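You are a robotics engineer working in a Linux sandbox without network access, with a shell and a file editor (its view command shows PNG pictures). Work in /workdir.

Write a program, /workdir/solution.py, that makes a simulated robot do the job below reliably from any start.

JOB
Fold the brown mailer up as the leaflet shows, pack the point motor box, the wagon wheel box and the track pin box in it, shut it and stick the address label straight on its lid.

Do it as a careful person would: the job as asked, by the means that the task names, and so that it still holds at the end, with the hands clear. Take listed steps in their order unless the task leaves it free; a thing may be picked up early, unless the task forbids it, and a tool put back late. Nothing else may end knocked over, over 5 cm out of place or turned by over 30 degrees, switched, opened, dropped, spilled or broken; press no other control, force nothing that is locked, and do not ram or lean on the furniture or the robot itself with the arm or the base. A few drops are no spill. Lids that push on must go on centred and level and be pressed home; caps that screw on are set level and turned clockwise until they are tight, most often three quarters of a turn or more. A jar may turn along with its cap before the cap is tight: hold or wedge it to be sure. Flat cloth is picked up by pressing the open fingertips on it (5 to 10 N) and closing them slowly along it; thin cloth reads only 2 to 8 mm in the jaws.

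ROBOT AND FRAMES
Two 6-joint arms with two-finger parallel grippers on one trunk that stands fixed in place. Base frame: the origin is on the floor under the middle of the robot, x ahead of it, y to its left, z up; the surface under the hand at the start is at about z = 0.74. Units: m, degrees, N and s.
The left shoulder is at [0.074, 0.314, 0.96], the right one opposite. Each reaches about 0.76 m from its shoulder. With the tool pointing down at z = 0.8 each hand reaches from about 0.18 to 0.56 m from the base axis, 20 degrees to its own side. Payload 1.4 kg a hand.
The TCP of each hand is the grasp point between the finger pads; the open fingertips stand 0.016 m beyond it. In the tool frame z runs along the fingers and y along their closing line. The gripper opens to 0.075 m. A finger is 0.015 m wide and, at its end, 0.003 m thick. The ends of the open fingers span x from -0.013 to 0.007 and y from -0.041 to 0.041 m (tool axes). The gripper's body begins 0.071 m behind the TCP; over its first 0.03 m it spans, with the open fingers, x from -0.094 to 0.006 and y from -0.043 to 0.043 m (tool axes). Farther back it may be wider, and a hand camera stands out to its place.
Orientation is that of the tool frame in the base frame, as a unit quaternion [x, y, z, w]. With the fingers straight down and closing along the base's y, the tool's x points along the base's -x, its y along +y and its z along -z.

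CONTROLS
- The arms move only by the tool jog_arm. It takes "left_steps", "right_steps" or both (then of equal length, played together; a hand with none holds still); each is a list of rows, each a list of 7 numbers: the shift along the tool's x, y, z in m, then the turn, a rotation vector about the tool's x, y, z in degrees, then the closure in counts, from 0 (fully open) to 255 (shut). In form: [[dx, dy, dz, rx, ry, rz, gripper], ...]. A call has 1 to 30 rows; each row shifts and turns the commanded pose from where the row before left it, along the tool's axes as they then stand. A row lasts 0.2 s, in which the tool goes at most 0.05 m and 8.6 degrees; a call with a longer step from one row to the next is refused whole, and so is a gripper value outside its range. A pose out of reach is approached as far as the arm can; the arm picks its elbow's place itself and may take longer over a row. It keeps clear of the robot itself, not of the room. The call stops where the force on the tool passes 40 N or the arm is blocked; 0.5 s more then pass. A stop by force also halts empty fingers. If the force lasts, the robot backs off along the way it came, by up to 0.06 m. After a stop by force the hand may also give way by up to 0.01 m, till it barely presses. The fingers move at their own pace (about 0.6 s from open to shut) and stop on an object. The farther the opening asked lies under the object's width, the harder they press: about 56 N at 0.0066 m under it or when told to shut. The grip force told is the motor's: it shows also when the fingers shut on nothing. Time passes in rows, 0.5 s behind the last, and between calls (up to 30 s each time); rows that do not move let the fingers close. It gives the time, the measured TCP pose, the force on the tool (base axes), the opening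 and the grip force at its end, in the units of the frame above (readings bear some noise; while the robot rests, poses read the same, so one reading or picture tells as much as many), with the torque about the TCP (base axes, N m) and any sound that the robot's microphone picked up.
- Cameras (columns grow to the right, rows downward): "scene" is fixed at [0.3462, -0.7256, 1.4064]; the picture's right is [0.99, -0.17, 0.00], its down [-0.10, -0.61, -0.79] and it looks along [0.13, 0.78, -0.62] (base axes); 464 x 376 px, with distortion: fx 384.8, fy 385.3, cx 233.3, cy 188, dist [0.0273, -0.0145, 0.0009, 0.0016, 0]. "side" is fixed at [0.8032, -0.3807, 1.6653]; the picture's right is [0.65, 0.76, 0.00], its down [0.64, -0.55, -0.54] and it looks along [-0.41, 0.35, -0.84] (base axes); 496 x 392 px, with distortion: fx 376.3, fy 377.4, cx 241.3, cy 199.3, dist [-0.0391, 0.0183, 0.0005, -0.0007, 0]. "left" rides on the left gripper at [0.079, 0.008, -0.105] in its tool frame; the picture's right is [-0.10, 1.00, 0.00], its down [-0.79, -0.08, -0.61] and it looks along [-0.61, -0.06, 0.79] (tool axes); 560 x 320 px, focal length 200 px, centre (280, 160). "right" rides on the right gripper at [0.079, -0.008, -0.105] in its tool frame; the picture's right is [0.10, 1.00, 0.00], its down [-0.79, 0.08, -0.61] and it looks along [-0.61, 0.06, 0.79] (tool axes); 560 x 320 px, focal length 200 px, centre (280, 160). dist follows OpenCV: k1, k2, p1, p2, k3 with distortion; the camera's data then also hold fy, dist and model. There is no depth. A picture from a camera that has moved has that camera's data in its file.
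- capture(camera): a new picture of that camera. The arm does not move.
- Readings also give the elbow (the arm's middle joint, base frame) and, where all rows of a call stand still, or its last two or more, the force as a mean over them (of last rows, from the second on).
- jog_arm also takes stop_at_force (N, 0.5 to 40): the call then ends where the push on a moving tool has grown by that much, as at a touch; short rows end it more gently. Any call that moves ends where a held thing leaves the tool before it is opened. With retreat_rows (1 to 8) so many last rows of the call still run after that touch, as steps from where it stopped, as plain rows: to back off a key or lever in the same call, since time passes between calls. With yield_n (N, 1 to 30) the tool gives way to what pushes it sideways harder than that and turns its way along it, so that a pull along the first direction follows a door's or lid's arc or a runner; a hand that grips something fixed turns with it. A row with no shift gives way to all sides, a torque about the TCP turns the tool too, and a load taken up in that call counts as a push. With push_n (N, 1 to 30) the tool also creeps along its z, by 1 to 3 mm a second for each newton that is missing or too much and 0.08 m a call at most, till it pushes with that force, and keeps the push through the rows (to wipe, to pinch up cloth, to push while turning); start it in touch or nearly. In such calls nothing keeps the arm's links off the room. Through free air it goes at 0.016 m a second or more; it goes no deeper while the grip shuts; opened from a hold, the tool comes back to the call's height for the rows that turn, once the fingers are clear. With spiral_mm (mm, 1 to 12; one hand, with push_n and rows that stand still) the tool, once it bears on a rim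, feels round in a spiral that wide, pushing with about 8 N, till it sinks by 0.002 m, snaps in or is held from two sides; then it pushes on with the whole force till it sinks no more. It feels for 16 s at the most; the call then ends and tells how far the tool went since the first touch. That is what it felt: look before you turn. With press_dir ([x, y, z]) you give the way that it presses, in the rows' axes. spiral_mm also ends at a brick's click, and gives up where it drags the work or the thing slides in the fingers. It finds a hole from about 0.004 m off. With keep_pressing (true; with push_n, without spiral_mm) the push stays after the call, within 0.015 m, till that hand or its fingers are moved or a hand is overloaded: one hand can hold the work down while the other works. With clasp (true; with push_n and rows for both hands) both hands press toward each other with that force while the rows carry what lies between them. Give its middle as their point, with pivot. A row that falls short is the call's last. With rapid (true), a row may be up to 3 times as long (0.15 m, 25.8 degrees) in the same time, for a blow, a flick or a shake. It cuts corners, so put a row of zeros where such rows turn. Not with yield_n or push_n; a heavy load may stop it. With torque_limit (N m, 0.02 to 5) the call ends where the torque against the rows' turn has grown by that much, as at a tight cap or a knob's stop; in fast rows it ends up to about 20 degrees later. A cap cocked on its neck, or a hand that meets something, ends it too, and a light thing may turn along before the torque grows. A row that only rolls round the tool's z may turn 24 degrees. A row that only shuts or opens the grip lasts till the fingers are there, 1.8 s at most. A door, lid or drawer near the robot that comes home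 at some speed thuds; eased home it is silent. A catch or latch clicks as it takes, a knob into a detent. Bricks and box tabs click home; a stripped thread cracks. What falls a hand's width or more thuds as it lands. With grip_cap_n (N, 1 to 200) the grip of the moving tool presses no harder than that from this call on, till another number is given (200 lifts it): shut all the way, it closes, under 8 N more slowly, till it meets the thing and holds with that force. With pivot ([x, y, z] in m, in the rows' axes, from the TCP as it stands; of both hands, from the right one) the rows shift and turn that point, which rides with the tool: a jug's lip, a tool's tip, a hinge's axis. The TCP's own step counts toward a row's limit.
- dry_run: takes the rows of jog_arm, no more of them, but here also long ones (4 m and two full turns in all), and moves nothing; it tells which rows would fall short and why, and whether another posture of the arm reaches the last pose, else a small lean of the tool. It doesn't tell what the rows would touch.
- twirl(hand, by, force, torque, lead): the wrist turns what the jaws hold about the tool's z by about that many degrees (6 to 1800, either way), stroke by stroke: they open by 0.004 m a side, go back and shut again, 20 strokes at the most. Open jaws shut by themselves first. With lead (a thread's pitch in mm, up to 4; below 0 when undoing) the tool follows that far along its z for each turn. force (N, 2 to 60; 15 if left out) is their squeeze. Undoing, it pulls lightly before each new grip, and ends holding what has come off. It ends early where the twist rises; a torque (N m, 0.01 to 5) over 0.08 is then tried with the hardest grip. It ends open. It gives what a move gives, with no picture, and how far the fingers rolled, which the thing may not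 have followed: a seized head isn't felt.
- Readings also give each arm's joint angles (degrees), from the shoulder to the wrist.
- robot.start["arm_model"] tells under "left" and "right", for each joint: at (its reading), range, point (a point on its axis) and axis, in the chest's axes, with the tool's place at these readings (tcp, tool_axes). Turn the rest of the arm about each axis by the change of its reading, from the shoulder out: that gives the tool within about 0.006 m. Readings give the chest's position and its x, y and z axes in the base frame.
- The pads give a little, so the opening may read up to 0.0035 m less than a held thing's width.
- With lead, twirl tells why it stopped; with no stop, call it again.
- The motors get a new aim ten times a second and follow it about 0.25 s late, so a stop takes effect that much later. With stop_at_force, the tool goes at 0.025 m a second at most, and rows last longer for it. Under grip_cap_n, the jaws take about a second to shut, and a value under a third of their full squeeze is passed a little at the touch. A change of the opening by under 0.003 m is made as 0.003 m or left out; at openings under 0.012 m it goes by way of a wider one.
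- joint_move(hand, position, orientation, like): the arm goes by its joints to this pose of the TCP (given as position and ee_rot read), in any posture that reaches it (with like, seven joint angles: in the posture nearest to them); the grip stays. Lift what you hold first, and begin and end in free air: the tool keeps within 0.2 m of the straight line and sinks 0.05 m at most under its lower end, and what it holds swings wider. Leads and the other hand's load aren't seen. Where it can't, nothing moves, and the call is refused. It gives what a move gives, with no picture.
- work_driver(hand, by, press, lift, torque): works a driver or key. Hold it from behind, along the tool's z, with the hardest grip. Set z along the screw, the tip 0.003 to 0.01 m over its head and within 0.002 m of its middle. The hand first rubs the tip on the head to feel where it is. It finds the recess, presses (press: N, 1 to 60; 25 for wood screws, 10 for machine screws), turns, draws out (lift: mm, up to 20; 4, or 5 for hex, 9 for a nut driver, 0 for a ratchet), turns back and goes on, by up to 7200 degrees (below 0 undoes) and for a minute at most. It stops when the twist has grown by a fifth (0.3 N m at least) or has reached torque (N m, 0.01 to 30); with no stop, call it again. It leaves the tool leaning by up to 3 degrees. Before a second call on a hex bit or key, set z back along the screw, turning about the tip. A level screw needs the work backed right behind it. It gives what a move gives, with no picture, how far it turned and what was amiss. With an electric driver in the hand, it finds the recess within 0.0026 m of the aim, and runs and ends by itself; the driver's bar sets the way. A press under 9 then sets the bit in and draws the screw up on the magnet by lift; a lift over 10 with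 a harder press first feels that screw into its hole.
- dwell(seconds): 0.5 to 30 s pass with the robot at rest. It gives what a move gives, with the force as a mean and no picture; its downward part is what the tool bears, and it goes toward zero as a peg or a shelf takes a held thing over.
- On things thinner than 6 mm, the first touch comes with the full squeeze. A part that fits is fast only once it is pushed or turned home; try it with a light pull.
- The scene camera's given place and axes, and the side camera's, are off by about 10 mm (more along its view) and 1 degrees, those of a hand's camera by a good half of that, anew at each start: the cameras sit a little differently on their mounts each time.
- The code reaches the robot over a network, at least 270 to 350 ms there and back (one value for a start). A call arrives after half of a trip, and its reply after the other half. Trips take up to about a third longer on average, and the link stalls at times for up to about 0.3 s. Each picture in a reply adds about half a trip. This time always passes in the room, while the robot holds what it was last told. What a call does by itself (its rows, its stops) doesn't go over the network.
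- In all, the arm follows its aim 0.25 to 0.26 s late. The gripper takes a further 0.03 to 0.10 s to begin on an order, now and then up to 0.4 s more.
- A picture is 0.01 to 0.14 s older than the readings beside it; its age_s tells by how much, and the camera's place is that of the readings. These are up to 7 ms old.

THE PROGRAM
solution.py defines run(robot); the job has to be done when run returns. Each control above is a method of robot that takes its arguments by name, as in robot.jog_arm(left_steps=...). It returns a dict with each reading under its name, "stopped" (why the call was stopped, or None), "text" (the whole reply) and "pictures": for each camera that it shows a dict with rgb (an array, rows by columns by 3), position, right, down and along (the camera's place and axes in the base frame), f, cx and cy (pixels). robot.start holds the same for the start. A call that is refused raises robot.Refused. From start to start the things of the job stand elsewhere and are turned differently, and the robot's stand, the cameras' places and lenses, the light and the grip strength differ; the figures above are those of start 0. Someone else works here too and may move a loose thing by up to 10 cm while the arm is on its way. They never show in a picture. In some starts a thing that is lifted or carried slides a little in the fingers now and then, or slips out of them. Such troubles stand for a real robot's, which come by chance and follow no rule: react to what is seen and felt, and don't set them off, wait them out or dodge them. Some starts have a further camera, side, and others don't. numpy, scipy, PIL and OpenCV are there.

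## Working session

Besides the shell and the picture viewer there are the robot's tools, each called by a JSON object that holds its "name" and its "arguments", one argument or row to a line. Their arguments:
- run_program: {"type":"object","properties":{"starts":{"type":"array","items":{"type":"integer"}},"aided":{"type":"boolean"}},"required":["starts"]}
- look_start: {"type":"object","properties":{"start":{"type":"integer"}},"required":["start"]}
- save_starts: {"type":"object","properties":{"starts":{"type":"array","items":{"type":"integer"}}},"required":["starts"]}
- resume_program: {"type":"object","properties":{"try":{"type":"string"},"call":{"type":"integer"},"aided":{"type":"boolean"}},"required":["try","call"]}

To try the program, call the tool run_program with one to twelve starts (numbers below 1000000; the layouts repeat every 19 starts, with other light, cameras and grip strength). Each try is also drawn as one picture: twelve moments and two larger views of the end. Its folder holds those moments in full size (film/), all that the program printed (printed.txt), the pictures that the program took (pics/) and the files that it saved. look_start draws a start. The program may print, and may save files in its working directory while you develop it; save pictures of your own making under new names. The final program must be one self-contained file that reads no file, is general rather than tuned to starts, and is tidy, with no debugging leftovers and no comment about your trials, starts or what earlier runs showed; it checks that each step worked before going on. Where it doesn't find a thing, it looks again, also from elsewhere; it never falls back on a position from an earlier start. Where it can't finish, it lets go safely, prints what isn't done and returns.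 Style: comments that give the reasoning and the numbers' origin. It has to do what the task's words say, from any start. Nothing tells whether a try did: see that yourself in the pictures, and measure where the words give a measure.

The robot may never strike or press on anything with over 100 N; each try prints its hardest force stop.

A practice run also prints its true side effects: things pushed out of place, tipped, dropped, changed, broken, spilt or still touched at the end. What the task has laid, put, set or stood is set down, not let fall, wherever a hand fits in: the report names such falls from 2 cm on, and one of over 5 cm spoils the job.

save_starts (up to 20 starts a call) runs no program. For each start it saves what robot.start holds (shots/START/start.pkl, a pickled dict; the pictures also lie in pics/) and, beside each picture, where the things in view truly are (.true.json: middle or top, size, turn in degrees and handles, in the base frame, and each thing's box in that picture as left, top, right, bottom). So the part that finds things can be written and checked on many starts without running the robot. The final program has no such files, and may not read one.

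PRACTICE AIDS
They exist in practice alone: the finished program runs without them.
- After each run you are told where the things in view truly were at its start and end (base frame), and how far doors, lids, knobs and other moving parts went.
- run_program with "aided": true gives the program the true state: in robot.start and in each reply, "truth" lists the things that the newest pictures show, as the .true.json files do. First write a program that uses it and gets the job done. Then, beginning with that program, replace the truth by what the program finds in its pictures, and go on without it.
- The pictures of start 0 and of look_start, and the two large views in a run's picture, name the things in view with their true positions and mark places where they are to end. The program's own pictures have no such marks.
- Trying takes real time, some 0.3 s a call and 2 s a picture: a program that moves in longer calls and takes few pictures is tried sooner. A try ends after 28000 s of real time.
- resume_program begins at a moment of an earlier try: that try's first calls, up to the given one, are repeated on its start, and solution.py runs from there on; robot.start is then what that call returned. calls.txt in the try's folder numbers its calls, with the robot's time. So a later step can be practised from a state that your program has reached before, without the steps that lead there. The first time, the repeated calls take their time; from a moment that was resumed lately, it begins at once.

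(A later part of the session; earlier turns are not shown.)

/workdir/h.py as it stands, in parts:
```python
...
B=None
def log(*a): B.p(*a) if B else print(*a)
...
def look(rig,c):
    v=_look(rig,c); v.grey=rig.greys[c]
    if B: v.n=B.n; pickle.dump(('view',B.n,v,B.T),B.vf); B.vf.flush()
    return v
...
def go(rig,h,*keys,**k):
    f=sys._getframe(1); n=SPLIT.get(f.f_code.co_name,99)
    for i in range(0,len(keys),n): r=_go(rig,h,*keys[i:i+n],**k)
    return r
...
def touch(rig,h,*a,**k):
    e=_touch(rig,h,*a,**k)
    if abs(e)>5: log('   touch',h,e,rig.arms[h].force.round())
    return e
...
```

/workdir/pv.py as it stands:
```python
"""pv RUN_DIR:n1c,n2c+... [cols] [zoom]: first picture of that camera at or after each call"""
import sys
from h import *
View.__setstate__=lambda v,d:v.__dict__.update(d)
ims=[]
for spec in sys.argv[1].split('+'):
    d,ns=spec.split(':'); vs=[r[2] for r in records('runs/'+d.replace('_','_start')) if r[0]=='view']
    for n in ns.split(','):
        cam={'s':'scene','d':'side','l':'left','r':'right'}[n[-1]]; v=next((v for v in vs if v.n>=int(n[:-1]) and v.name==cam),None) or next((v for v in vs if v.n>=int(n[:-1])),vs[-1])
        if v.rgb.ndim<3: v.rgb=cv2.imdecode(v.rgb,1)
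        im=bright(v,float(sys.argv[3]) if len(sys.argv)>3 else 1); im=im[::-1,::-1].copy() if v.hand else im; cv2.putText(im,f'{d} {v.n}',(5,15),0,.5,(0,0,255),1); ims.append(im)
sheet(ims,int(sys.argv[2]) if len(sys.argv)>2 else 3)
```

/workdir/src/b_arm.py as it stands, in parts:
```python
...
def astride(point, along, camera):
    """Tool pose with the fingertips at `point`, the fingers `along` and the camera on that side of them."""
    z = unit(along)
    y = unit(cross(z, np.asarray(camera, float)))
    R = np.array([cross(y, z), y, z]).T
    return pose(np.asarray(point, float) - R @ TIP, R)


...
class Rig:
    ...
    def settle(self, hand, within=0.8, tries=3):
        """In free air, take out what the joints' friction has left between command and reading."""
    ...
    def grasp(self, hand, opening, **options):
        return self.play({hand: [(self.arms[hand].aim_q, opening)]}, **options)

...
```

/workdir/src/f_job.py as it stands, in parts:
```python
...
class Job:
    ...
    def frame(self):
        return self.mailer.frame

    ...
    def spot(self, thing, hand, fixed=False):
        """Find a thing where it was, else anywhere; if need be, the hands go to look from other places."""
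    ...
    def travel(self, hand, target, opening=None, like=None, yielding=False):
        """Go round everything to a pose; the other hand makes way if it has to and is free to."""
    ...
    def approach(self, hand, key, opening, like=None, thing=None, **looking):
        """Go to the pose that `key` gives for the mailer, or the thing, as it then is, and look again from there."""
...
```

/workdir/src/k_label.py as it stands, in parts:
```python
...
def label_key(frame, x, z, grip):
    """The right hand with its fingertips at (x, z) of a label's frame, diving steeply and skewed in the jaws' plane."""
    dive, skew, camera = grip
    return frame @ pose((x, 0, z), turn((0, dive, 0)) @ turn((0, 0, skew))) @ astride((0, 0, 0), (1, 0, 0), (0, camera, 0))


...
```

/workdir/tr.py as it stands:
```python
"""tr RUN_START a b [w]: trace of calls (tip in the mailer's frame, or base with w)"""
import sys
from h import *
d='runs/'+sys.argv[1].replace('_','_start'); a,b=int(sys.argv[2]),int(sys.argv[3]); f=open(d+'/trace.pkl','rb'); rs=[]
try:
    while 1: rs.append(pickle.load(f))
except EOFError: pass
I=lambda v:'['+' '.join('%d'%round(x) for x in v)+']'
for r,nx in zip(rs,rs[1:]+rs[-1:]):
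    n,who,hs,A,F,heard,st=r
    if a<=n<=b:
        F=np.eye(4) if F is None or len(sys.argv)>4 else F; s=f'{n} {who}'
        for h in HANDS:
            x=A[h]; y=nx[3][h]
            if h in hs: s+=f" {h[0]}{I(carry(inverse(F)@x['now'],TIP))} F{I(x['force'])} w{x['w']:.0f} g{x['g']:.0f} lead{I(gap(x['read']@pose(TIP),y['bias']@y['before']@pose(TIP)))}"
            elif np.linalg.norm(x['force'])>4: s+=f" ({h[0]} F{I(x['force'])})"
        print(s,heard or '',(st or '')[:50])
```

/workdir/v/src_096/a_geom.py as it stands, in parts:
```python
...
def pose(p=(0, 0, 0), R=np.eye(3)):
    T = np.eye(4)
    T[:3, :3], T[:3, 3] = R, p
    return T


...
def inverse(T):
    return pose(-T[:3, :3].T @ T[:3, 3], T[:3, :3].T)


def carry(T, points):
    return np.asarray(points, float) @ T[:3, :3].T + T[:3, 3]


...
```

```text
truly, at the start (base frame, m): brown mailer middle [0.25, 0.027, 0.741], turned -73.0 degrees; point motor box middle [0.386, 0.494, 0.754], turned -22.0 degrees; brown mailer inside top [0.254, 0.028, 0.743], turned -73.0 degrees; wagon wheel box middle [0.355, 0.419, 0.754], turned -22.0 degrees; track pin box middle [0.324, 0.343, 0.754], turned -22.0 degrees; address label middle [0.4, -0.355, 0.815], turned -96.0 degrees; order board middle [0.356, 0.42, 0.743], turned -22.0 degrees; brown mailer right outer wall middle [0.288, -0.097, 0.741], turned to -0.0 degrees (shut 90.0, open 0.0); brown mailer back wall middle [0.34, 0.054, 0.741], turned to -0.0 degrees (shut 90.0, open 0.0); brown mailer right back ear middle [0.371, -0.057, 0.741], turned to 0.0 degrees (shut 90.0, open 0.0); brown mailer front wall middle [0.162, 0.001, 0.741], turned to 0.0 degrees (shut 90.0, open 0.0); brown mailer right front ear middle [0.196, -0.109, 0.741],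 turned to -0.0 degrees (shut 90.0, open 0.0); brown mailer right wall top middle [0.299, -0.135, 0.741], turned to 0.0 degrees (shut 90.0, open 0.0); brown mailer right inner wall middle [0.311, -0.173, 0.741], turned to 0.0 degrees (shut 90.0, open 0.0); brown mailer left outer wall middle [0.213, 0.152, 0.741], turned to -0.0 degrees (shut 90.0, open 0.0); brown mailer left lid wing middle [0.395, 0.185, 0.741], turned to 0.0 degrees (shut 90.0, open 0.0)
truly, at the end (base frame, m): address label middle [0.463, -0.033, 0.814], turned -94.0 degrees; order board middle [0.358, 0.421, 0.743], turned -22.0 degrees; label feeder middle [0.443, -0.36, 0.777], turned -96.0 degrees; brown mailer left wall top middle [0.472, 0.081, 0.814], turned to 92.9 degrees (shut 90.0, open 0.0); brown mailer left inner wall middle [0.472, 0.077, 0.778], turned to 86.7 degrees (shut 90.0, open 0.0); brown mailer front wall middle [0.409, -0.006, 0.778], turned to 89.4 degrees (shut 90.0, open 0.0); brown mailer tuck flap middle [0.412, -0.006, 0.777], turned to 88.2 degrees (shut 90.0, open 0.0); brown mailer right wall top middle [0.46, -0.099, 0.814], turned to 94.5 degrees (shut 90.0, open 0.0); brown mailer lid middle [0.466, -0.009, 0.812], turned to 91.4 degrees (shut 90.0, open 0.0)
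truly, parts that move: brown mailer right outer wall turns from 90 (shut) to 0 (open) degrees: -0 at the start, -0.4 to 90.3 on the way, 89.7 at the end; brown mailer back wall turns from 90 (shut) to 0 (open) degrees: -0 at the start, -0.1 to 92.4 on the way, 91 at the end; brown mailer right back ear turns from 90 (shut) to 0 (open) degrees: 0 at the start, 0 to 164.4 on the way, 89.5 at the end; brown mailer front wall turns from 90 (shut) to 0 (open) degrees: 0 at the start, 0 to 157.3 on the way, 89.4 at the end; brown mailer right front ear turns from 90 (shut) to 0 (open) degrees: -0 at the start, -56.8 to 160.6 on the way, 89.5 at the end; brown mailer right wall top turns from 90 (shut) to 0 (open) degrees: 0 at the start, -1.1 to 99.1 on the way, 94.5 at the end; brown mailer right inner wall turns from 90 (shut) to 0 (open) degrees: 0 at the start, -1.2 to 101.4 on the way, 84.9 at the end; brown mailer left outer wall turns from 90 (shut) to 0 (open) degrees: -0 at the start, -2.1 to 90.3 on the way, 89.6 at the end

start 93: the program ran to its end; ended at 203 s after 165 calls; force stops 0; side effects: parcel left side is still touched; picture: runs/098_start93/film.png
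truly, at the start (base frame, m): brown mailer middle [0.442, -0.122, 0.741], turned -106.0 degrees; point motor box middle [0.484, 0.228, 0.754], turned 111.0 degrees; brown mailer inside top [0.446, -0.123, 0.743], turned -106.0 degrees; wagon wheel box middle [0.56, 0.258, 0.754], turned 111.0 degrees; track pin box middle [0.636, 0.288, 0.754], turned 111.0 degrees; address label middle [0.525, -0.422, 0.815], turned -117.0 degrees; brown mailer right inner wall middle [0.384, -0.323, 0.741], turned to 0.0 degrees (shut 90.0, open 0.0); brown mailer right wall top middle [0.395, -0.285, 0.741], turned to 0.0 degrees (shut 90.0, open 0.0); brown mailer right outer wall middle [0.406, -0.247, 0.741], turned to -0.0 degrees (shut 90.0, open 0.0); brown mailer right front ear middle [0.322, -0.207, 0.741], turned to -0.0 degrees (shut 90.0, open 0.0); label feeder middle [0.563, -0.442, 0.777], turned -117.0 degrees; brown mailer right back ear middle [0.498, -0.258, 0.741], turned to 0.0 degrees (shut 90.0, open 0.0)
truly, at the end (base frame, m): brown mailer middle [0.346, -0.007, 0.742], turned -90.0 degrees; point motor box middle [0.484, 0.228, 0.754], turned 111.0 degrees; brown mailer inside top [0.35, -0.007, 0.743], turned -90.0 degrees; wagon wheel box middle [0.56, 0.258, 0.754], turned 111.0 degrees; track pin box middle [0.636, 0.288, 0.754], turned 111.0 degrees; address label middle [0.525, -0.422, 0.815], turned -117.0 degrees; brown mailer left outer wall middle [0.347, 0.123, 0.741], turned to -0.0 degrees (shut 90.0, open 0.0); brown mailer left front ear middle [0.255, 0.109, 0.742], turned to 0.2 degrees (shut 90.0, open 0.0); brown mailer left wall top middle [0.347, 0.162, 0.741], turned to 1.0 degrees (shut 90.0, open 0.0); brown mailer right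 wall top middle [0.344, -0.177, 0.742], turned to -0.4 degrees (shut 90.0, open 0.0); brown mailer right inner wall middle [0.344, -0.216, 0.742], turned to 0.5 degrees (shut 90.0, open 0.0); brown mailer right outer wall middle [0.345, -0.137, 0.742], turned to -0.1 degrees (shut 90.0, open 0.0); brown mailer right back ear middle [0.436, -0.123, 0.742], turned to 0.0 degrees (shut 90.0, open 0.0); brown mailer left inner wall middle [0.348, 0.202, 0.742], turned to 0.1 degrees (shut 90.0, open 0.0); brown mailer left back ear middle [0.438, 0.107, 0.742], turned to 0.2 degrees (shut 90.0, open 0.0); brown mailer front wall middle [0.253, -0.007, 0.742], turned to 0.2 degrees (shut 90.0, open 0.0)
truly, parts that move: brown mailer right inner wall turns from 90 (shut) to 0 (open) degrees: 0 at the start, 0 to 0.5 on the way, 0.5 at the end; brown mailer right wall top turns from 90 (shut) to 0 (open) degrees: 0 at the start, -0.4 to 1 on the way, -0.4 at the end; brown mailer right outer wall turns from 90 (shut) to 0 (open) degrees: -0 at the start, -0.1 to -0 on the way, -0.1 at the end; brown mailer right front ear turns from 90 (shut) to 0 (open) degrees: -0 at the start, -0 to -0 on the way, 0 at the end; brown mailer right back ear turns from 90 (shut) to 0 (open) degrees: 0 at the start, 0 to 0 on the way, 0 at the end; brown mailer left inner wall turns from 90 (shut) to 0 (open) degrees: 0 at the start, -0.1 to 0.3 on the way, 0.1 at the end; brown mailer left front ear turns from 90 (shut) to 0 (open) degrees: -0 at the start, -0 to 0.2 on the way, 0.2 at the end; brown mailer left wall top turns from 90 (shut) to 0 (open) degrees: 0 at the start, 0 to 1.2 on the way, 1 at the end

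start 94: the program ran to its end; ended at 1311 s after 924 calls; force stops 0; side effects: none; picture: runs/098_start94/film.png
truly, at the start (base frame, m): brown mailer middle [0.308, 0.026, 0.741], turned -89.0 degrees; point motor box middle [0.353, 0.404, 0.754], turned 99.0 degrees; brown mailer inside top [0.312, 0.026, 0.743], turned -89.0 degrees; wagon wheel box middle [0.434, 0.416, 0.754], turned 99.0 degrees; track pin box middle [0.515, 0.428, 0.754], turned 99.0 degrees; address label middle [0.414, -0.32, 0.815], turned -116.0 degrees; brown mailer front wall middle [0.216, 0.024, 0.741], turned to 0.0 degrees (shut 90.0, open 0.0); brown mailer right front ear middle [0.219, -0.091, 0.741], turned to -0.0 degrees (shut 90.0, open 0.0); brown mailer right outer wall middle [0.311, -0.104, 0.741], turned to -0.0 degrees (shut 90.0, open 0.0); brown mailer back wall middle [0.401, 0.028, 0.741], turned to -0.0 degrees (shut 90.0, open 0.0); brown mailer right wall top middle [0.312, -0.144, 0.741], turned to 0.0 degrees (shut 90.0, open 0.0); brown mailer left front ear middle [0.214, 0.139, 0.741], turned to -0.0 degrees (shut 90.0, open 0.0); brown mailer right back ear middle [0.402, -0.087, 0.741], turned to 0.0 degrees (shut 90.0, open 0.0); brown mailer left outer wall middle [0.306, 0.156, 0.741], turned to -0.0 degrees (shut 90.0, open 0.0); brown mailer right inner wall middle [0.313, -0.183, 0.741], turned to 0.0 degrees (shut 90.0, open 0.0); brown mailer left back ear middle [0.397, 0.143, 0.741], turned to 0.0 degrees (shut 90.0, open 0.0)
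truly, at the end (base frame, m): address label middle [0.341, -0.268, 0.74], turned -131.0 degrees; brown mailer lid middle [0.48, -0.014, 0.812], turned to 91.4 degrees (shut 90.0, open 0.0); brown mailer right wall top middle [0.475, -0.104, 0.814], turned to 94.7 degrees (shut 90.0, open 0.0); brown mailer tuck flap middle [0.426, -0.011, 0.777], turned to 88.2 degrees (shut 90.0, open 0.0); brown mailer front wall middle [0.423, -0.011, 0.778], turned to 89.3 degrees (shut 90.0, open 0.0); brown mailer right lid wing middle [0.477, -0.097, 0.785], turned to 89.2 degrees (shut 90.0, open 0.0); brown mailer right inner wall middle [0.475, -0.1, 0.778], turned to 84.8 degrees (shut 90.0, open 0.0); brown mailer back wall middle [0.535, -0.017, 0.778], turned to 91.0 degrees (shut 90.0, open 0.0); brown mailer left wall top middle [0.484, 0.076, 0.814], turned to 94.7 degrees (shut 90.0, open 0.0); brown mailer right outer wall middle [0.475, -0.108, 0.778], turned to 89.7 degrees (shut 90.0, open 0.0); brown mailer left lid wing middle [0.486, 0.068, 0.785], turned to 89.2 degrees (shut 90.0, open 0.0); brown mailer left inner wall middle [0.484, 0.072, 0.778], turned to 84.8 degrees (shut 90.0, open 0.0); brown mailer left outer wall middle [0.484, 0.079, 0.778], turned to 89.7 degrees (shut 90.0, open 0.0); order board middle [0.433, 0.416, 0.743], turned 99.0 degrees; mailer leaflet middle [0.753, 0.083, 0.873], turned -80.0 degrees; label feeder middle [0.453, -0.338, 0.777], turned -116.0 degrees
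truly, parts that move: brown mailer front wall turns from 90 (shut) to 0 (open) degrees: 0 at the start, 0 to 154.2 on the way, 89.3 at the end; brown mailer right front ear turns from 90 (shut) to 0 (open) degrees: -0 at the start, -47.4 to 161.6 on the way, 89.5 at the end; brown mailer right outer wall turns from 90 (shut) to 0 (open) degrees: -0 at the start, -2.4 to 90.3 on the way, 89.7 at the end; brown mailer back wall turns from 90 (shut) to 0 (open) degrees: -0 at the start, -0 to 92.4 on the way, 91 at the end; brown mailer right wall top turns from 90 (shut) to 0 (open) degrees: 0 at the start, -0.9 to 98.8 on the way, 94.7 at the end; brown mailer left front ear turns from 90 (shut) to 0 (open) degrees: -0 at the start, -47.4 to 161.3 on the way, 89.5 at the end; brown mailer right back ear turns from 90 (shut) to 0 (open) degrees: 0 at the start, 0 to 165.1 on the way, 89.5 at the end; brown mailer left outer wall turns from 90 (shut) to 0 (open) degrees: -0 at the start, -0.3 to 90.3 on the way, 89.7 at the end
```

```bash
cd /workdir; ./ov 98 '*' 10 | cut -c1-170
```

```text
== 098_start77: cal:35 ears:174 back:304 front:376 twisted:434 left:520 tray:582 motor:715 wheel:770 pin:806 wings:847 tuck:876 shut:938 stuck:1033  2267s
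 LAG 583 right [ -3 -9 -16 2 -0 -1.] [-1 1 -1.] [-42 3 108 75 69 -88.]
 !! packing the point motor box: the move was stopped: stopped in row 2 (left hand): the held thing left the tool; the commanded p
 !! packing the point motor box: the left arm was stopped on its way: stopped in row 1 (left hand): the held thing left the tool; 
 !! packing the point motor box: the left arm was stopped on its way: stopped in row 4 (left hand): the held thing left the tool; 
 !! packing the wagon wheel box: the left hand has shut to 49 mm, not on what it should hold
 STOP 957 stopped in row 1 (right hand): the force on the tool passed its limit at 40 N (the readings are from after the
 !! sticking the label on: the fingers have missed it
 label 0 False
 label 0 [ 5.2 -3.6 0 0 -0 0.6]
== 098_start80: cal:43 ears:209 back:301 front:423 twisted:492  1096s
 !! folding the front panel: the left hand finds no free way to [304 34 774.]
 STOP 460 stopped in row 6 (left hand): the force on the tool passed its limit at 40 N (the readings are from after the 
 !! turning the right front ear in: the left arm was stopped on its way: stopped in row 6 (left hand): the force on the tool passe
 !! moving the mailer: the left hand finds no free way to [336 40 850.]
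 !! moving the mailer: the left hand finds no free way to [230 7 850.]
lib.Defeat: moving the mailer
== 098_start84: cal:43 ears:225 back:354 front:456 twisted:519 left:593 tray:646 motor:700 wheel:733 pin:769 wings:791 tuck:815 shut:869 stuck:934  2155s
 label 0 [ 4.1 -0.2 0 0 -0 1.1]
== 098_start85: cal:35 ears:274 back:430 front:539 twisted:604 left:678 tray:743 motor:792 wheel:827 pin:863 wings:890 tuck:931 shut:993 stuck:1065  2233s
 STOP 902 stopped in row 2 (right hand): the force on the tool passed its limit at 40 N (the readings are from after the
 !! creasing the tuck flap: the left arm was stopped on its way: stopped in row 2 (right hand): the force on the tool passed its l
 label 0 [ 1.7 -1.9 0 0 -0 0.2]
== 098_start87: cal:35 ears:177 back:290 front:402 twisted:463 left:514 tray:571 motor:626 wheel:668 pin:702 wings:725 tuck:745 shut:805 stuck:876  1968s
 STOP 825 stopped in row 1 (right hand): the force on the tool passed its limit at 40 N (the readings are from after the
 label 0 [ 4.7 -1.7 0 0 0 0.9]
== 098_start88: cal:41 ears:176 back:293 front:365 twisted:425 left:491 tray:543 motor:592 wheel:643 pin:673 wings:695 tuck:719 shut:774 stuck:833  2014s
 !! packing the wagon wheel box: it does not stay where it was seen
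 label 0 [ 5.6 -3 0 0 -0 -1.9]
== 098_start89: cal:43 ears:208 back:303 front:427 twisted:491 left:560 tray:617 motor:666 wheel:704 pin:734 wings:756 tuck:782 shut:839 stuck:911  2032s
 LAG 705 left [-6 6 9 1 -0 1.] [-2 0 1.] [-20 50 68 56 60 -89.]
 LAG 823 right [ 2 -1 -12 0 -2 -1.] [ 1 -1 1.] [-44 -2 111 69 70 -94.]
 STOP 857 stopped in row 1 (right hand): the force on the tool passed its limit at 40 N (the readings are from after the
 label 0 [ 3.2 -2.1 0 0 -0 1.1]
== 098_start90: cal:35 ears:158 back:260 front:330 twisted:386 left:454 tray:540 motor:594 wheel:626 pin:666 wings:692 tuck:715 shut:775 stuck:833  1961s
 !! rolling the right side wall in: the move was stopped: stopped in row 3 (right hand): the held thing left the tool; the command
 label 0 [ 0.4 -0.8 0 0 -0 -0.7]
== 098_start91: cal:35 ears:159 back:264 front:369 twisted:429 left:535 tray:586 motor:639 wheel:672 pin:700 wings:725 tuck:752 shut:804 stuck:870  1964s
 !! rolling the left side wall in: the left hand has shut to 0 mm, not on what it should hold
[460] check LOST {'back': 49}
 !! rolling the left side wall in: the mailer is not to be seen in the shape expected
 label 0 [ 6.9 -5.2 0 0 -0 -1.1]
== 098_start92: cal:35 ears:188 back:350 front:453 twisted:513 left:578 tray:627 motor:688 wheel:727 pin:764 wings:789 tuck:814 shut:874 stuck:942  2045s
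 label 0 [-2.4 -2.8 0 0 0 0 ]
== 098_start93: cal:43  100s
lib.Defeat: moving the mailer
== 098_start94: cal:35 ears:176 back:272 front:382 twisted:443 left:498 tray:557 motor:613 wheel:647 pin:686 wings:712 tuck:733 shut:783  1777s
 label 0 False
lib.Defeat: sticking the label on
```

```bash
cd /workdir; for s in 77 87 89 94; do echo == $s; n=$(grep '^CHECK shut' runs/098_start$s/log.txt | awk '{print $3}'); ./lg 098_$s shut stuck 14; python3 tr.py 098_$s $((n+8)) $((n+28)) w | cut -c1-130 | grep -v "settle.*approach"; done
```

```text
== 77
CHECK shut 938 2115s cpu100 [452 -13] -4
 grip 6 (45, 0, -1)
 STOP 957 stopped in row 1 (right hand): the force on the tool passed its limit at 40 N (the readings are from after the
 feeder 0 True 59.7 (array([3.2]), array([6.8]))
 !! sticking the label on: the fingers have missed it
 label 0 False
 grip 6 (45, 0, -1)
 feeder 0 False 30.3 (array([-7.2]), array([5.4]))
[1004] approach 2v 0.64/140 moved[-3.3 1.7 -0.5] e[0 -8 0] 
 label 0 [5.2 -3.6 0 0 -0 0.6]
CHECK stuck 1033 2267s cpu106 [450 -14] -4
947 touch:354 peel_label:56 r[435 -269 815] F[-3 0 5] w0 g44 lead[-3 3 -3 1 1 0]  
948 peel_label:57 stick_label:127 r[363 -284 817] F[1 1 1] w32 g0 lead[-1 0 1 0 0 0]  
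949 settle:384 peel_label:58 r[361 -286 816] F[0 0 -1] w32 g0 lead[-3 1 0 0 1 0]  
950 settle:384 peel_label:58 r[361 -286 815] F[0 0 -2] w32 g0 lead[-3 1 0 0 1 0]  
952 peel_label:64 stick_label:127 r[385 -298 818] F[-1 0 0] w32 g0 lead[-1 2 0 1 0 0]  
953 settle:384 peel_label:65 r[389 -295 818] F[-2 0 1] w32 g0 lead[-3 2 -1 1 0 0]  
954 settle:384 peel_label:65 r[386 -296 817] F[1 1 0] w32 g0 lead[-1 2 1 1 0 0]  
955 settle:384 peel_label:65 r[387 -296 818] F[0 0 0] w32 g0 lead[-1 2 0 1 1 0]  
956 peel_label:66 stick_label:127 r[392 -297 824] F[0 0 -2] w32 g0 lead[-1 0 1 0 0 0]  
957 grasp:387 peel_label:67 r[392 -297 828] F[-6 3 3] w0 g44 lead[0 0 0 0 0 0]  stopped in row 1 (right hand): the force on the to
958 grasp:387 peel_label:68 r[392 -297 828] F[-1 0 0] w0 g44 lead[0 0 0 0 0 0]  
959 peel_label:69 stick_label:127 r[346 -279 908] F[-1 -1 -1] w0 g44 lead[0 -1 2 0 -1 0]  
963 let_go:260 insist:281 r[346 -279 907] F[0 0 -1] w14 g0 lead[1 0 1 0 0 0]  
964 let_go:267 insist:281 r[346 -280 950] F[1 0 -1] w14 g0 lead[0 1 2 0 0 0]  
965 travel:132 park:161 r[270 -472 949] F[0 1 0] w14 g0 lead[0 1 1 0 0 0]  
966 travel:132 approach:167 r[439 -35 877] F[0 0 0] w75 g0 lead[1 2 -1 -1 -1 0]  
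== 87
CHECK shut 805 1822s cpu85 [481 -13] -4
 grip -3 (52, 0, -1)
 bear 0 4 [-1.7 0.7 6.7] 827.2
 bear 0 4 [-3 -0.9 2.8] 827.5
 STOP 825 stopped in row 1 (right hand): the force on the tool passed its limit at 40 N (the readings are from after the
 feeder 0 False 38.2 (array([-6.1]), array([4.6]))
[842] approach 1v 0.64/88 moved[-4 -3.4 -0.1] e[-2 -7 0] 
 label 0 [4.7 -1.7 0 0 0 0.9]
CHECK stuck 876 1968s cpu89 [478 -14] -4
814 touch:354 peel_label:56 r[387 -341 815] F[-5 2 9] w0 g43 lead[-4 1 -5 1 1 0]  
815 bear:348 touch:355 r[388 -341 815] F[0 0 0] w0 g43 lead[-5 1 -4 1 1 0]  
816 bear:348 touch:355 r[388 -340 815] F[-1 -1 2] w0 g42 lead[-5 1 -5 1 1 0]  
817 bear:348 touch:355 r[389 -340 815] F[-2 1 7] w0 g43 lead[-6 1 -5 1 1 0]  
818 bear:348 touch:355 r[389 -341 815] F[-3 -1 3] w0 g43 lead[-6 1 -5 1 1 0]  
819 peel_label:57 stick_label:127 r[321 -381 814] F[0 0 0] w32 g0 lead[0 -1 1 0 0 0]  
820 settle:384 peel_label:58 r[322 -381 815] F[0 1 0] w32 g0 lead[1 -1 0 0 0 0]  
822 peel_label:64 stick_label:127 r[352 -379 818] F[-1 -1 0] w32 g0 lead[1 -2 1 0 0 0]  
823 settle:384 peel_label:65 r[353 -381 818] F[0 -1 -1] w32 g0 lead[0 -2 1 0 0 0]  
824 peel_label:66 stick_label:127 r[358 -382 824] F[-1 0 1] w32 g0 lead[1 -1 2 0 -1 0]  
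825 grasp:387 peel_label:67 r[362 -384 829] F[-5 1 3] w0 g57 lead[0 0 0 0 0 0]  stopped in row 1 (right hand): the force on the to
826 grasp:387 peel_label:68 r[362 -384 829] F[1 -1 1] w0 g57 lead[0 0 0 0 0 0]  
827 peel_label:69 stick_label:127 r[306 -378 906] F[0 0 -2] w0 g57 lead[3 0 4 0 -1 0]  
831 travel:132 travel:128 l[319 371 953] F[0 0 0] w0 g44 lead[1 -1 -3 -1 1 0]  
832 travel:132 approach:167 r[449 -31 904] F[0 -1 -1] w0 g57 lead[2 0 2 -1 -1 0]  
== 89
CHECK shut 839 1881s cpu96 [493 -11] -8
 grip 6 (45, 0, -1)
 bias 9 right [1 0 -12 0 -2 -0] [0 -0 -0]
 STOP 857 stopped in row 1 (right hand): the force on the tool passed its limit at 40 N (the readings are from after the
 feeder 0 False 53.4 (array([-2.7]), array([2]))
 label 0 [3.2 -2.1 0 0 -0 1.1]
CHECK stuck 911 2032s cpu100 [492 -13] -8
848 touch:354 peel_label:56 r[549 -325 814] F[-1 1 3] w0 g45 lead[-2 3 -5 1 1 0]  
849 peel_label:57 stick_label:127 r[489 -373 815] F[0 -1 1] w32 g0 lead[2 3 0 0 0 0]  
850 settle:384 peel_label:58 r[487 -372 813] F[1 0 0] w32 g0 lead[3 2 2 0 -1 0]  
851 settle:384 peel_label:58 r[488 -371 816] F[-1 0 0] w32 g0 lead[2 1 2 0 0 0]  
852 settle:384 peel_label:58 r[488 -373 816] F[1 0 -1] w32 g0 lead[2 2 1 0 0 0]  
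854 peel_label:64 stick_label:127 r[520 -371 821] F[-1 0 0] w32 g0 lead[0 2 -1 0 0 0]  
855 settle:384 peel_label:65 r[518 -370 818] F[0 -1 1] w32 g0 lead[0 2 -1 0 0 0]  
856 peel_label:66 stick_label:127 r[523 -370 823] F[-1 0 -1] w32 g0 lead[1 2 2 0 0 0]  
857 grasp:387 peel_label:67 r[526 -373 830] F[-5 0 3] w0 g59 lead[0 0 0 0 0 0]  stopped in row 1 (right hand): the force on the to
858 grasp:387 peel_label:68 r[526 -373 830] F[2 0 -1] w0 g59 lead[0 -1 0 0 0 0]  
859 peel_label:69 stick_label:127 r[472 -371 906] F[0 0 -1] w0 g59 lead[2 0 4 0 -1 0]  
863 travel:132 approach:167 r[459 -27 905] F[-1 -2 1] w0 g59 lead[3 0 1 0 -2 0]  
865 approach:174 lay_label:86 r[457 -29 904] F[0 0 1] w0 g59 lead[4 -1 3 0 -2 0]  
== 94
CHECK shut 783 1777s cpu83 [480 -10] -3
 grip 6 (45, 0, -1)
 feeder 0 False 29.2 (array([-7.8]), array([5.8]))
[806] approach 1v 0.82/203 moved[-0.8 -3.2 -0 ] e[1 -2 0]
[818] approach 2v 0.68/235 e[1 -1 0]
 bear 0 8 [-1.5 3.1 4.9] 829.2
 bear 0 8 [1.3 2.5 8.9] 829.1
[833] approach 1v 0.97/142 e[-1 -3 0]
[847] approach 1v 0.87/161 moved[3 -0.2 -0.2] e[2 -3 -0]
 label 0 False
 feeder 0 False 33.3 (array([-5.8]), array([4.3]))
[856] approach 1v 0.97/140 moved[-3.6 0.6 0.4] e[-1 -3 0]
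[869] approach 1v 0.88/166 moved[3.2 -0.4 -0.3] e[2 -3 0]
 label 0 False
792 touch:354 peel_label:56 r[440 -283 815] F[-2 0 5] w0 g45 lead[-3 2 -5 1 1 0]  
793 peel_label:57 stick_label:127 r[365 -293 817] F[0 1 1] w32 g0 lead[0 -3 -1 0 0 0]  
794 settle:384 peel_label:58 r[364 -296 815] F[0 0 0] w32 g0 lead[1 -2 -1 0 0 0]  
796 peel_label:64 stick_label:127 r[389 -312 816] F[-2 0 1] w32 g0 lead[2 2 1 0 0 0]  
797 settle:384 peel_label:65 r[393 -307 819] F[0 0 0] w32 g0 lead[0 1 -1 0 0 0]  
798 settle:384 peel_label:65 r[391 -307 818] F[0 0 -1] w32 g0 lead[0 0 -1 0 0 0]  
799 peel_label:66 stick_label:127 r[394 -309 824] F[-1 2 0] w32 g0 lead[2 0 0 0 0 0]  
800 grasp:387 peel_label:67 r[395 -309 826] F[-2 2 1] w0 g51 lead[1 0 -2 0 0 0]  
801 peel_label:69 stick_label:127 r[353 -287 907] F[0 0 -1] w0 g45 lead[-2 -1 2 0 0 0]  
805 travel:132 approach:167 r[453 -31 909] F[-2 -2 0] w0 g45 lead[-2 3 -3 0 0 0]  
807 approach:174 lay_label:86 r[451 -34 907] F[0 0 -1] w0 g45 lead[0 2 -1 0 0 0]  
811 lay_label:89 stick_label:128 r[460 -32 878] F[0 0 1] w0 g45 lead[1 1 -2 0 0 0]  
```

```bash
cd /workdir; python3 pv.py 098_77:951r,960r+098_94:795r,802r+098_87:821r,828r+098_89:853r,860r 2 1.5
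```

```text
(no output)
```

View /workdir/v/a.png

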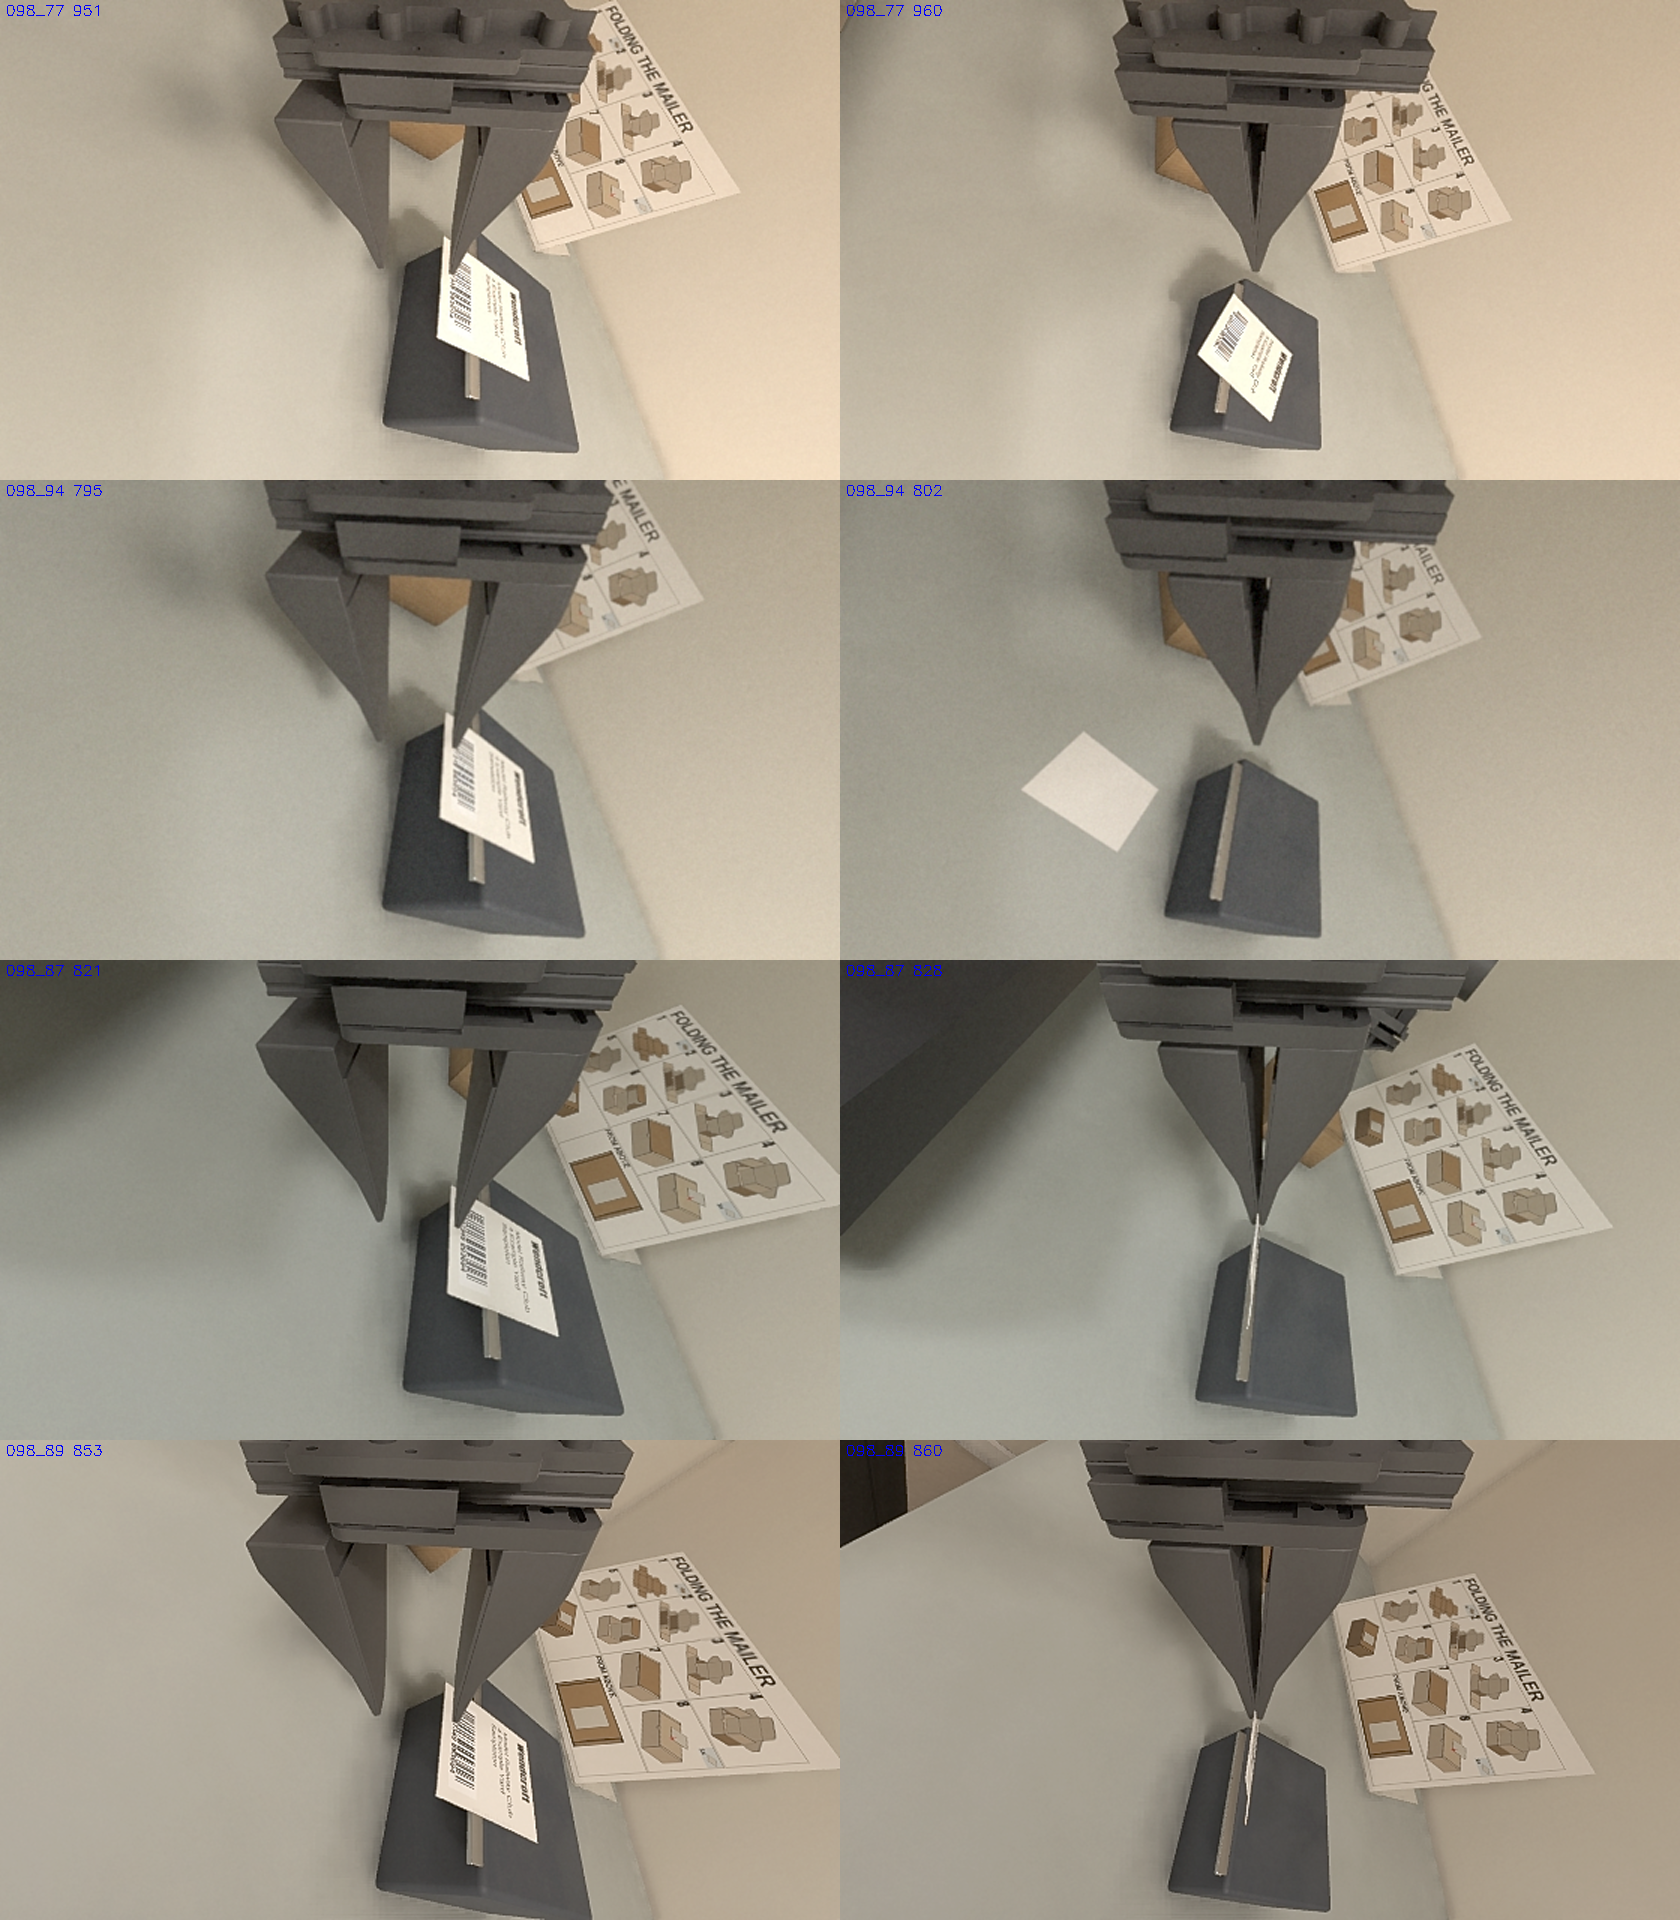

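```bash
cd /workdir; for s in 84 85 88 90 91 92; do n=$(grep '^CHECK shut' runs/098_start$s/log.txt | awk '{print $3}'); python3 tr.py 098_$s $((n+8)) $((n+30)) w | cut -c1-110 | grep -E "peel_label:6[679] "; done
cat > /tmp/body.txt <<'E'
rig,label,arm=job.rig,job.label,job.arms['right']; grip=(45,0,-1)
job.spot(label,'right',fixed=True)
key=lambda x,z:label_key(label.frame,x,z,grip)
feeler=lambda z:label_key(label.frame@pose((0,45,0)),8,z,grip)
job.approach("right", lambda: feeler(25), 0, thing=label)
rig.touch("right", feeler(1.5), force=4)
rig.go("right", feeler(20), key(-60, 25), (key(-58, 0), 32), slack=12)
rig.settle("right"); job.spot(label,'right')
job.travel('left',label.frame@astride((-20,95,5),(0,-1,-.35),(0,0,1)),75) if 0 else 0
rig.go("right", key(-50, 0), key(GRIP_X, 3), speed=40); rig.settle('right')
def show():
    rig.look('right'); t=H.B.T['address label']; log('   ',H.B.n,carry(inverse(label.frame)@arm.now(),TIP),arm.force,arm.opening,arm.squeeze,carry(inverse(label.frame),np.array(t['centre'])*1000),t['yaw'],t['tilt'])
show()
for w in(26,20,16,12,8,4,0):
    rig.grasp('right',w,may_stop=True); show()
for k in((GRIP_X-4,14),(-39,25),(-46,36),(-72,95)):
    rig.go('right',key(*k),speed=40,slack=20,may_stop=True); show()
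E
./mk 097_84:fake "$(cat /tmp/body.txt)"
```

```text
887 peel_label:66 stick_label:127 r[463 -343 821] F[-2 0 -1] w32 g1 lead[1 0 2 0 0 0]  
888 grasp:387 peel_label:67 r[466 -345 828] F[-3 0 2] w0 g58 lead[-2 2 -5 0 1 0]  
889 peel_label:69 stick_label:127 r[415 -347 908] F[0 0 -1] w0 g58 lead[0 1 0 0 0 0]  
1010 peel_label:66 stick_label:127 r[397 -458 822] F[-1 -1 0] w32 g1 lead[1 -2 3 0 0 0]  
1011 grasp:387 peel_label:67 r[401 -461 828] F[-2 1 1] w0 g53 lead[-3 1 -2 1 1 0]  
1012 peel_label:69 stick_label:127 r[348 -462 909] F[0 0 -1] w0 g53 lead[0 -1 2 0 1 0]  
787 peel_label:66 stick_label:127 r[479 -408 822] F[-2 -2 -1] w32 g0 lead[2 1 2 0 0 0]  
788 grasp:387 peel_label:67 r[480 -407 828] F[-2 -2 2] w0 g56 lead[1 -1 -4 0 0 0]  
789 peel_label:69 stick_label:127 r[438 -427 909] F[1 0 -1] w0 g56 lead[-2 -1 0 -1 0 0]  
790 peel_label:66 stick_label:127 r[337 -443 821] F[-3 -3 0] w32 g1 lead[7 2 3 1 -1 -1]  
791 grasp:387 peel_label:67 r[342 -442 826] F[-2 -2 0] w0 g52 lead[2 1 -1 0 -1 0]  
792 peel_label:69 stick_label:127 r[299 -462 911] F[0 0 -1] w0 g52 lead[-1 0 -2 0 0 0]  
822 peel_label:66 stick_label:127 r[338 -377 824] F[-2 0 -1] w33 g1 lead[2 0 2 0 0 0]  
823 grasp:387 peel_label:67 r[337 -375 829] F[-3 -2 2] w0 g55 lead[2 -2 -3 -1 0 0]  
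824 peel_label:69 stick_label:127 r[295 -395 911] F[1 0 -1] w0 g55 lead[-2 -1 0 0 0 0]  
895 peel_label:66 stick_label:127 r[373 -355 824] F[-1 0 -1] w32 g0 lead[0 -1 3 0 0 0]  
896 grasp:387 peel_label:67 r[375 -356 826] F[-3 1 3] w0 g57 lead[-2 0 0 0 0 0]  
897 peel_label:69 stick_label:127 r[324 -351 910] F[0 -1 -1] w0 g57 lead[0 0 1 0 0 0]  
097_84 ['CHECK fake 43 60s cpu7']
```

{"name": "resume_program", "arguments": {
  "try": "097_start84",
  "call": 43,
  "aided": true
}}

```text
start 84: the program ran to its end; ended at 114 s after 39 calls; force stops 0; side effects: parcel label is still touched; picture: runs/099_start84/film.png
truly, at the start (base frame, m): brown mailer middle [0.436, 0.028, 0.741], turned -93.0 degrees; point motor box middle [0.53, 0.509, 0.754], turned -21.0 degrees; brown mailer inside top [0.44, 0.028, 0.743], turned -93.0 degrees; wagon wheel box middle [0.501, 0.432, 0.754], turned -21.0 degrees; track pin box middle [0.471, 0.355, 0.754], turned -21.0 degrees; address label middle [0.488, -0.339, 0.815], turned -86.0 degrees; brown mailer left front ear middle [0.35, 0.148, 0.741], turned to -0.0 degrees (shut 90.0, open 0.0); brown mailer left inner wall middle [0.446, 0.237, 0.741], turned to 0.0 degrees (shut 90.0, open 0.0); brown mailer left wall top middle [0.444, 0.198, 0.741], turned to 0.0 degrees (shut 90.0, open 0.0); brown mailer left outer wall middle [0.442, 0.158, 0.741], turned to -0.0 degrees (shut 90.0, open 0.0); label feeder middle [0.531, -0.336, 0.777], turned -86.0 degrees; brown mailer right inner wall middle [0.426, -0.18, 0.741], turned to 0.0 degrees (shut 90.0, open 0.0); brown mailer front wall middle [0.343, 0.033, 0.741], turned to 0.0 degrees (shut 90.0, open 0.0); brown mailer left back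 ear middle [0.533, 0.139, 0.741], turned to 0.0 degrees (shut 90.0, open 0.0); brown mailer right wall top middle [0.428, -0.141, 0.741], turned to 0.0 degrees (shut 90.0, open 0.0); order board middle [0.501, 0.434, 0.743], turned -21.0 degrees
truly, at the end (base frame, m): brown mailer middle [0.436, 0.028, 0.741], turned -93.0 degrees; point motor box middle [0.53, 0.509, 0.754], turned -21.0 degrees; brown mailer inside top [0.44, 0.028, 0.743], turned -93.0 degrees; wagon wheel box middle [0.501, 0.432, 0.754], turned -21.0 degrees; track pin box middle [0.471, 0.355, 0.754], turned -21.0 degrees; address label middle [0.436, -0.342, 0.887], turned -85.0 degrees; label feeder middle [0.531, -0.336, 0.777], turned -86.0 degrees; brown mailer right inner wall middle [0.426, -0.18, 0.741], turned to 0.0 degrees (shut 90.0, open 0.0); brown mailer right wall top middle [0.428, -0.141, 0.741], turned to 0.0 degrees (shut 90.0, open 0.0); brown mailer left inner wall middle [0.446, 0.237, 0.741], turned to 0.0 degrees (shut 90.0, open 0.0); order board middle [0.501, 0.434, 0.743], turned -21.0 degrees; brown mailer right outer wall middle [0.43, -0.101, 0.741], turned to -0.0 degrees (shut 90.0, open 0.0); brown mailer left wall top middle [0.444, 0.198, 0.741], turned to 0.0 degrees (shut 90.0, open 0.0); brown mailer left front ear middle [0.35, 0.148, 0.741], turned to -0.0 degrees (shut 90.0, open 0.0); brown mailer right front ear middle [0.339, -0.082, 0.741], turned to -0.0 degrees (shut 90.0, open 0.0); brown mailer right back ear middle [0.522, -0.091, 0.741], turned to 0.0 degrees (shut 90.0, open 0.0)
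truly, parts that move: brown mailer left front ear turns from 90 (shut) to 0 (open) degrees: -0 at the start, -0 to -0 on the way, -0 at the end; brown mailer left inner wall turns from 90 (shut) to 0 (open) degrees: 0 at the start, 0 to 0 on the way, 0 at the end; brown mailer left wall top turns from 90 (shut) to 0 (open) degrees: 0 at the start, 0 to 0 on the way, 0 at the end; brown mailer left outer wall turns from 90 (shut) to 0 (open) degrees: -0 at the start, -0 to -0 on the way, -0 at the end; brown mailer right inner wall turns from 90 (shut) to 0 (open) degrees: 0 at the start, 0 to 0 on the way, 0 at the end; brown mailer front wall turns from 90 (shut) to 0 (open) degrees: 0 at the start, 0 to 0 on the way, 0 at the end; brown mailer left back ear turns from 90 (shut) to 0 (open) degrees: 0 at the start, 0 to 0 on the way, 0 at the end; brown mailer right wall top turns from 90 (shut) to 0 (open) degrees: 0 at the start, 0 to 0 on the way, 0 at the end
```

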